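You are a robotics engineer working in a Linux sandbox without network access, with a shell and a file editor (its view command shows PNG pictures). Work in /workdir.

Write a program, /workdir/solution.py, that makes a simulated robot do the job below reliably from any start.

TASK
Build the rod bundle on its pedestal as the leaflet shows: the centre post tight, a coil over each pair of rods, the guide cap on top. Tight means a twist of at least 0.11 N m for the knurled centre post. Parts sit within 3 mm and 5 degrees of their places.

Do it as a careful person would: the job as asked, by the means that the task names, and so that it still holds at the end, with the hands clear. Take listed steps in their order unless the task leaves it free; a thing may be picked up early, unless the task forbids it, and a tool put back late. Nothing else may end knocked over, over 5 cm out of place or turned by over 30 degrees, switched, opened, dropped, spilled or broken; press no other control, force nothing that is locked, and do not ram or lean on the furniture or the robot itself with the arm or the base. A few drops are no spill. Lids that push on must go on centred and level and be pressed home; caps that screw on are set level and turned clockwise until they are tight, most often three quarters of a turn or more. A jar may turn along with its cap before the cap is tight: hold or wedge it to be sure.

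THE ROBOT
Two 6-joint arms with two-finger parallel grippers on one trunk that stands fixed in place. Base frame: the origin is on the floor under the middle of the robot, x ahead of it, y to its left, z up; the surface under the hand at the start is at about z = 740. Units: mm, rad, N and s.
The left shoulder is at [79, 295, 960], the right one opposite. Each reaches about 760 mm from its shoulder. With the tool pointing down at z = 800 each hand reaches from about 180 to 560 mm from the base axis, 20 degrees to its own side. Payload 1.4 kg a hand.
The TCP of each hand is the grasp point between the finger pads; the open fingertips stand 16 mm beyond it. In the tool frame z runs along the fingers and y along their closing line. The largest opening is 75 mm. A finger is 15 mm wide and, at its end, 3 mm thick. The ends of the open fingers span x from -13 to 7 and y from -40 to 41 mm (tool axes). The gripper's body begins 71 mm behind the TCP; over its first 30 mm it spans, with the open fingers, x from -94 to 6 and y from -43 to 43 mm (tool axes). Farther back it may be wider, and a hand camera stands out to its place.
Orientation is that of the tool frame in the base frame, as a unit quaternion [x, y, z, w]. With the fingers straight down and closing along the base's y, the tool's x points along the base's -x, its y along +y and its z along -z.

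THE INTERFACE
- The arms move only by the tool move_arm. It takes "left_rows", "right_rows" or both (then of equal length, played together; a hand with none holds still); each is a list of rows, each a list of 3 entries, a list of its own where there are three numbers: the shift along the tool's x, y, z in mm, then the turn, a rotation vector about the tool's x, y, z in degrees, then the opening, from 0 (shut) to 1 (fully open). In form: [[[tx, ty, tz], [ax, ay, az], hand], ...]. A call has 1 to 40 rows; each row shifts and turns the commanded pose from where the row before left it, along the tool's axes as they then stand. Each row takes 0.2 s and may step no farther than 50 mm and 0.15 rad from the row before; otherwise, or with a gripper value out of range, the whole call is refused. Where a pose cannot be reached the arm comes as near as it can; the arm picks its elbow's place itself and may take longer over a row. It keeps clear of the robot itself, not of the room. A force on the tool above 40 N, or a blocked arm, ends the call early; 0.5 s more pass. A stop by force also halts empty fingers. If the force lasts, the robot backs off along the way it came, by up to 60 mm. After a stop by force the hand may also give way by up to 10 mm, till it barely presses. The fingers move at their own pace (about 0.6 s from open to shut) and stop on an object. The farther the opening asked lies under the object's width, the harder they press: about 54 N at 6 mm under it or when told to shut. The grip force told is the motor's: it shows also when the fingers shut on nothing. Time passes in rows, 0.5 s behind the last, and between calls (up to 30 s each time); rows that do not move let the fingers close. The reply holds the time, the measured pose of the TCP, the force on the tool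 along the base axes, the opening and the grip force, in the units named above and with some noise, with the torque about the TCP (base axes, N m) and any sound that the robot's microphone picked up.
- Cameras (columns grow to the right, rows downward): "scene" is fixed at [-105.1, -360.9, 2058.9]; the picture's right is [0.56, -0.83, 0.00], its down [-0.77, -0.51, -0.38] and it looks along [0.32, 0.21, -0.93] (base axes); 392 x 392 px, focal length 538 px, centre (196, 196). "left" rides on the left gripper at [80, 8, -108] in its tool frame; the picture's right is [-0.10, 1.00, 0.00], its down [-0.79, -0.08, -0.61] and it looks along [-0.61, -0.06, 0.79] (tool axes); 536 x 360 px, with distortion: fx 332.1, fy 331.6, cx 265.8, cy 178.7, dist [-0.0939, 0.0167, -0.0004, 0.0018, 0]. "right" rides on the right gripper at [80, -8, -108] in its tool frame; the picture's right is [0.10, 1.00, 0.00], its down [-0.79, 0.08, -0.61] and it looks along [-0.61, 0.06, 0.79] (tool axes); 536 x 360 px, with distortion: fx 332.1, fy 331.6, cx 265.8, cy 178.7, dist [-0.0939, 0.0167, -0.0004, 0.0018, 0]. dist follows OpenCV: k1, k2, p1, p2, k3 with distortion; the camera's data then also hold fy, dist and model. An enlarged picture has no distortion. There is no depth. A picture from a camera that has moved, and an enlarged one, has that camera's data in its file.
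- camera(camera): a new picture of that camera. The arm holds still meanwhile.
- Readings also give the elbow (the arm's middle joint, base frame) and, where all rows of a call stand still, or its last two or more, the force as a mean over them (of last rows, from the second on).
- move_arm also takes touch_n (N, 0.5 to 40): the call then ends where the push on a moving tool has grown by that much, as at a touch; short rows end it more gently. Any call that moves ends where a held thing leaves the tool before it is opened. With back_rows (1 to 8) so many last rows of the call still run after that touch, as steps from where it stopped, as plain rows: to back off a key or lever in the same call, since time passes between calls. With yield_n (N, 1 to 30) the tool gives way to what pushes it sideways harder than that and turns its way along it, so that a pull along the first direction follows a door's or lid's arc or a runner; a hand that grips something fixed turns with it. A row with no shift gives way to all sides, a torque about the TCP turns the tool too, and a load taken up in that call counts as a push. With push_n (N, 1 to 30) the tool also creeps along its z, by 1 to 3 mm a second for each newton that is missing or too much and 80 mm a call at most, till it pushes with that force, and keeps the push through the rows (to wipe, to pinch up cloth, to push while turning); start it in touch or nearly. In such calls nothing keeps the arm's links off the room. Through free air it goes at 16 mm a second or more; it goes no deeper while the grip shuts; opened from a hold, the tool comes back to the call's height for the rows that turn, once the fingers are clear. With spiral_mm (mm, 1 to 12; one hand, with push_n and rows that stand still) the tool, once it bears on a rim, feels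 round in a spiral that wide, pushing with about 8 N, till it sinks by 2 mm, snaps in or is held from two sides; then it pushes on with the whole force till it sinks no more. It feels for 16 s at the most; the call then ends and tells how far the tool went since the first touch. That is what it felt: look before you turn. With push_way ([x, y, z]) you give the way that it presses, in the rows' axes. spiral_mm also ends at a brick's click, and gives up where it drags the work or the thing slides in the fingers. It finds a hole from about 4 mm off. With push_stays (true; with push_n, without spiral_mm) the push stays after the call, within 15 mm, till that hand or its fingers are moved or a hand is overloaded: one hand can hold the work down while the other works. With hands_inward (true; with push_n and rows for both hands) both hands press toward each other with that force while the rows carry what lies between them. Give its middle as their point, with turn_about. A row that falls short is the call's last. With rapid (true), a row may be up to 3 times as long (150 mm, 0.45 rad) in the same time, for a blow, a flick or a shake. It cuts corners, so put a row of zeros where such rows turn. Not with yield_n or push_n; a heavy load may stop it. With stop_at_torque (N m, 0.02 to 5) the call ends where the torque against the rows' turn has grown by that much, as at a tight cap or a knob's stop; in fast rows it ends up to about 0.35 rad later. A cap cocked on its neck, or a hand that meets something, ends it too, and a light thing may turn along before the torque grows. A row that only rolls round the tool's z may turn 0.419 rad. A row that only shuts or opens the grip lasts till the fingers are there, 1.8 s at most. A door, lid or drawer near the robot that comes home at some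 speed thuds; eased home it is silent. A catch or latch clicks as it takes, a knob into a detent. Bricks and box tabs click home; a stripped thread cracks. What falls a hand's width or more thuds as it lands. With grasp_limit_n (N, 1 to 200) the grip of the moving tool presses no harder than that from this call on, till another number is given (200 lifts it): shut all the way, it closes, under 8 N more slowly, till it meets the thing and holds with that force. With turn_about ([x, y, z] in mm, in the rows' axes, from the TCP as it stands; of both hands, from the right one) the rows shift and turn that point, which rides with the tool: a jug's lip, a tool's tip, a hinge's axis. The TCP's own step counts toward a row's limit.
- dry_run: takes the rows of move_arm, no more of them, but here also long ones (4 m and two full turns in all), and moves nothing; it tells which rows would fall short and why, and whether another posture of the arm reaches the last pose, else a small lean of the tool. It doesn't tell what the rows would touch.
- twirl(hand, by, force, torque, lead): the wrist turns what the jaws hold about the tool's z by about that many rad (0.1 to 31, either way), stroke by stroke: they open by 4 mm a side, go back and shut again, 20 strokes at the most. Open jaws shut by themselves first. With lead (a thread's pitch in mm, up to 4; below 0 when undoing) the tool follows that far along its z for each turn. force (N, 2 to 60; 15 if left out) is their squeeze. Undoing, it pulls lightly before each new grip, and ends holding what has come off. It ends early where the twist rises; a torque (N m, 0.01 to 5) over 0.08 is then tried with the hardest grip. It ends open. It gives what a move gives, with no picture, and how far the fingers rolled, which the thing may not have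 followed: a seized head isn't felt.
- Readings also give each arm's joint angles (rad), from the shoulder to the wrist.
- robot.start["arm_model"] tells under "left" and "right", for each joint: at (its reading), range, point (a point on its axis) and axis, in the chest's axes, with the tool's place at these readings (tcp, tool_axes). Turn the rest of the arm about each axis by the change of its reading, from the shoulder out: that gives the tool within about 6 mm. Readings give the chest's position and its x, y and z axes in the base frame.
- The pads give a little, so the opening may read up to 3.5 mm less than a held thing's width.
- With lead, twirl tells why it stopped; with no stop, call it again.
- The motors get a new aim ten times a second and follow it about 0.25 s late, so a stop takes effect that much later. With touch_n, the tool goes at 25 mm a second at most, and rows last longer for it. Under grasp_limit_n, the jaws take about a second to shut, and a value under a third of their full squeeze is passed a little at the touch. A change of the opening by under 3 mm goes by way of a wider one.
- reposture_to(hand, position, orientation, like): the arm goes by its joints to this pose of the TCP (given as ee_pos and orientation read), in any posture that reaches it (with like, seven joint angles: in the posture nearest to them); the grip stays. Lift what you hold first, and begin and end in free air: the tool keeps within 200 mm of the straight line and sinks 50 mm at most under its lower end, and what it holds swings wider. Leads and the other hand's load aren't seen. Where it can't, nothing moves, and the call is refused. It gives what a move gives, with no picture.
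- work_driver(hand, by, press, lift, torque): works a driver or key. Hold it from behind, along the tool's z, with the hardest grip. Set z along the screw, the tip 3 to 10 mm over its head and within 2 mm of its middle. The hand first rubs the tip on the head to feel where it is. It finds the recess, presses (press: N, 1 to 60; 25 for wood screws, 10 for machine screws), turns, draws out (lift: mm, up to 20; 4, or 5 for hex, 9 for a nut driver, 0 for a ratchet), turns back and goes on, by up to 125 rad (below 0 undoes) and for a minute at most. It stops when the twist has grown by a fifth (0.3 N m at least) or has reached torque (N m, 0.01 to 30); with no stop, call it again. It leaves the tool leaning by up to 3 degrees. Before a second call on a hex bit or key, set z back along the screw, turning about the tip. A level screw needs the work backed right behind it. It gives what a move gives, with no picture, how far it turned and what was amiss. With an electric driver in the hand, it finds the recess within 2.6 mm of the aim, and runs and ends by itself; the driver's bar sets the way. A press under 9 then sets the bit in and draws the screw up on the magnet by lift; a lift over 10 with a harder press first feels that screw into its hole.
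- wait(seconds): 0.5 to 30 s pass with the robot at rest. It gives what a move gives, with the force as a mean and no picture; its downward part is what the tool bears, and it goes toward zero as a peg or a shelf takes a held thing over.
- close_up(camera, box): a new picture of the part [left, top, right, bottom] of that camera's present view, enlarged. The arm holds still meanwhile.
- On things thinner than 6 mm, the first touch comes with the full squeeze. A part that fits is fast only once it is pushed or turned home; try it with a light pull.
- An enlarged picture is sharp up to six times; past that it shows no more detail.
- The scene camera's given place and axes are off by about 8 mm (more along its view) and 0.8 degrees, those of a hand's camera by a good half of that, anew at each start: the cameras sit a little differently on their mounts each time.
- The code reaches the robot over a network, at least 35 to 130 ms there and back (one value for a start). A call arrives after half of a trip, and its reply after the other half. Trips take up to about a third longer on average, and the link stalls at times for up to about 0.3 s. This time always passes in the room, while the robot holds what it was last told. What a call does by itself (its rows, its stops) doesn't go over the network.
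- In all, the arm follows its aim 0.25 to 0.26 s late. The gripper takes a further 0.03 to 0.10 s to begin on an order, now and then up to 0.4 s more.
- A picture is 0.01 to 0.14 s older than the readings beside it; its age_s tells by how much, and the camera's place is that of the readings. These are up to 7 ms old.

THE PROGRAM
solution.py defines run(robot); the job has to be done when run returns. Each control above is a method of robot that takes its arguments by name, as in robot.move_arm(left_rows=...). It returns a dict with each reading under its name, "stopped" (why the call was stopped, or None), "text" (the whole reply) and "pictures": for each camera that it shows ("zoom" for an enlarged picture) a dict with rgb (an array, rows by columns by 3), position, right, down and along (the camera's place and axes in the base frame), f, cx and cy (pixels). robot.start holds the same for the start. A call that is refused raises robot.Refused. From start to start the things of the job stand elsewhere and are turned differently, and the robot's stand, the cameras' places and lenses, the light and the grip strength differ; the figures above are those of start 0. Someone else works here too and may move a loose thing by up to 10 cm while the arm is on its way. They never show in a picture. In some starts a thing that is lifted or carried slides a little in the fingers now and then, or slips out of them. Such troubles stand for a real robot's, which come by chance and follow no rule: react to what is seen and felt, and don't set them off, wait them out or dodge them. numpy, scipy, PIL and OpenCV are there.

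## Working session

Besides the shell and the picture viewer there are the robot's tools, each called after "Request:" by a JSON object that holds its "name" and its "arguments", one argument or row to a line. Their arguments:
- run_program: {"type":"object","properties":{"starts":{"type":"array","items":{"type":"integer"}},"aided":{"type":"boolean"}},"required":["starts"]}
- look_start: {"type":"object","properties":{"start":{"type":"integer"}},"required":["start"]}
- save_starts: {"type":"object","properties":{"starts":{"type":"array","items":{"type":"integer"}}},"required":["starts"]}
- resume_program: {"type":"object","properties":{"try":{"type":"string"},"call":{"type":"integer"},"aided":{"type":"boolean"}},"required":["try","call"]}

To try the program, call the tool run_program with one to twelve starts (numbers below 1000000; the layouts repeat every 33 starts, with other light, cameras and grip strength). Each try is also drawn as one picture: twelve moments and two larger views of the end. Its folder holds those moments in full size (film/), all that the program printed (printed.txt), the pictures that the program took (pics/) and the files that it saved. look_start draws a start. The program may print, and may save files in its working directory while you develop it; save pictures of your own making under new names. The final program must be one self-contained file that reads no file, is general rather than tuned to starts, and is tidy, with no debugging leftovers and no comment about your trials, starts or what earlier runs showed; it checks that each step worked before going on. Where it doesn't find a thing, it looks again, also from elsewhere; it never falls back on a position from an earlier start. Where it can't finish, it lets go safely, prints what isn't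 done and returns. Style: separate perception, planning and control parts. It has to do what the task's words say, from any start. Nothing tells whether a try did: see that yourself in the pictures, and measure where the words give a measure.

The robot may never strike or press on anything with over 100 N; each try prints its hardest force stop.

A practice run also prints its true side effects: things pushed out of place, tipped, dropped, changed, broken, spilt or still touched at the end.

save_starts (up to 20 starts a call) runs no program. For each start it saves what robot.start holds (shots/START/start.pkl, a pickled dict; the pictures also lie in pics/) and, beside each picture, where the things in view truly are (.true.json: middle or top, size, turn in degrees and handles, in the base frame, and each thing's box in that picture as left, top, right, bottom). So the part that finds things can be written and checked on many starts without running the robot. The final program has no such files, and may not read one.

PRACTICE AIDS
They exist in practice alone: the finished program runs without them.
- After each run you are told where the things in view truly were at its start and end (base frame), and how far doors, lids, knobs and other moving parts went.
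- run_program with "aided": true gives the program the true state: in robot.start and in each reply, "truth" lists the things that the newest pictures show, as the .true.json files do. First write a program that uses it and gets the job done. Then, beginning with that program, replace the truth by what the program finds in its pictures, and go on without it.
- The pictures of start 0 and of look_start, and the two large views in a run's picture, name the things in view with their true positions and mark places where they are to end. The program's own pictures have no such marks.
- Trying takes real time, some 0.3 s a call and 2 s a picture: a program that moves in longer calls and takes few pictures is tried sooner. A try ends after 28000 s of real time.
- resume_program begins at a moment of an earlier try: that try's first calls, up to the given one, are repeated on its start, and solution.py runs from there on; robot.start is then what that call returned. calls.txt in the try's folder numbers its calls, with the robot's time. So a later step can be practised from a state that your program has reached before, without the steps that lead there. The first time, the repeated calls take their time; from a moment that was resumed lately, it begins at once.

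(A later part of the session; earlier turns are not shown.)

View /workdir/v/a.png

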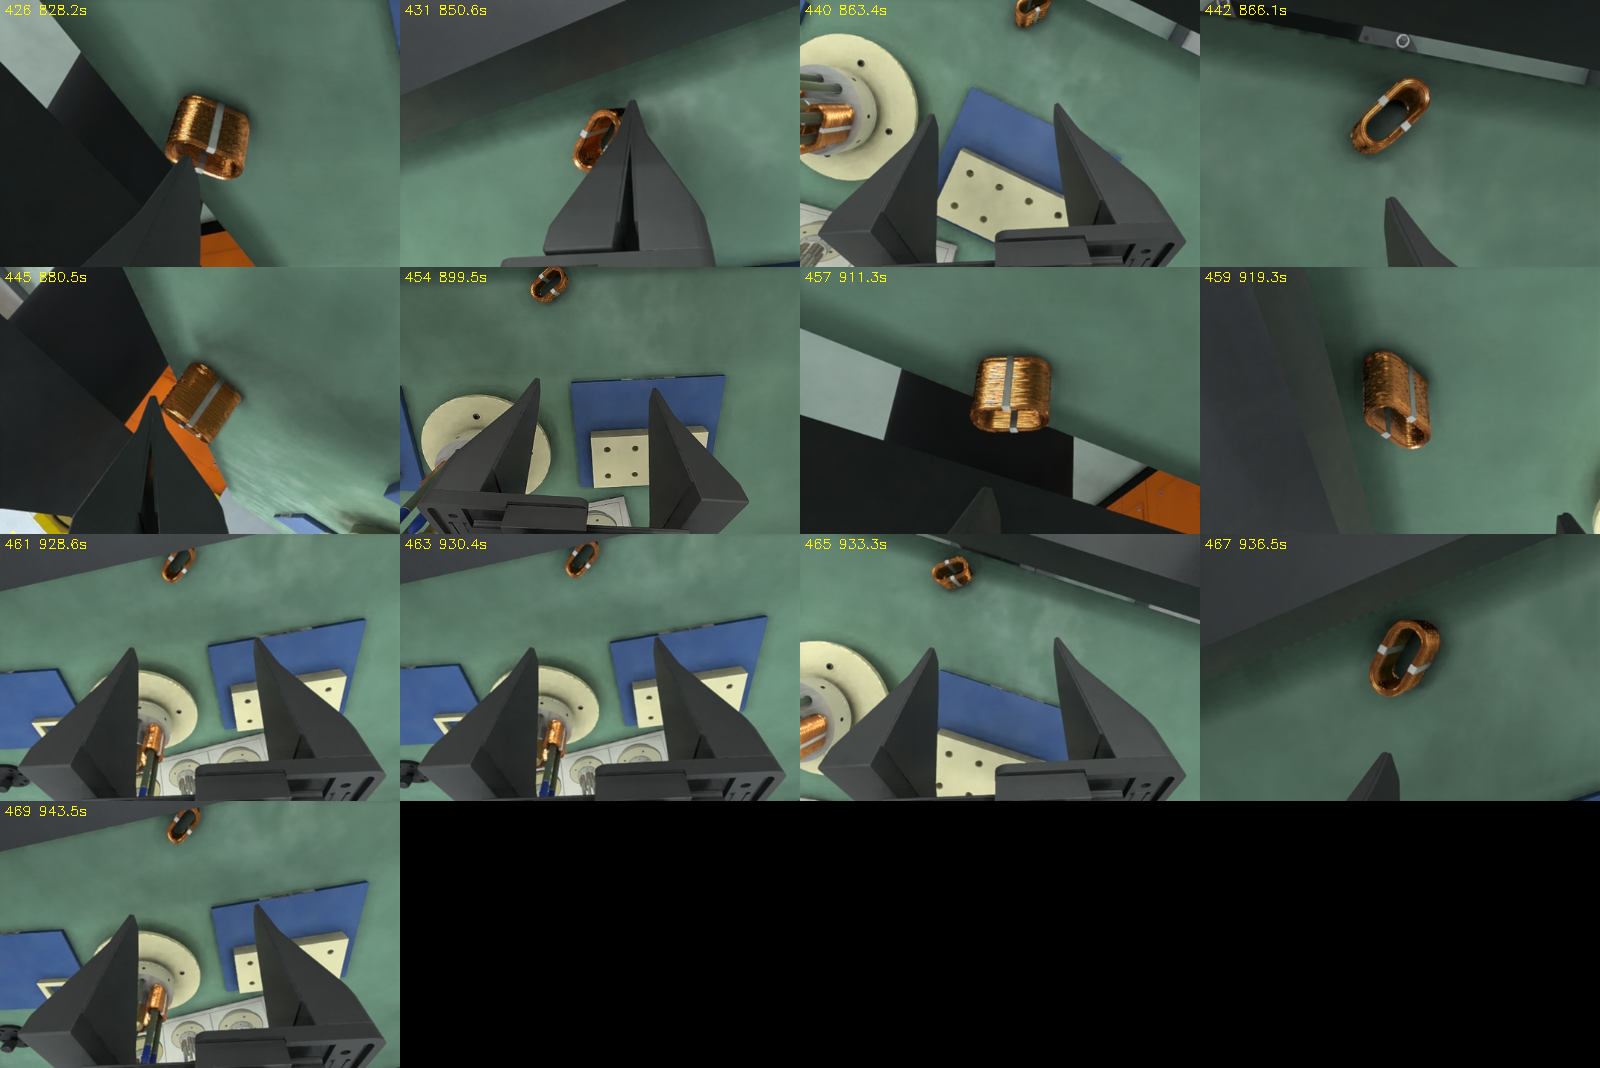

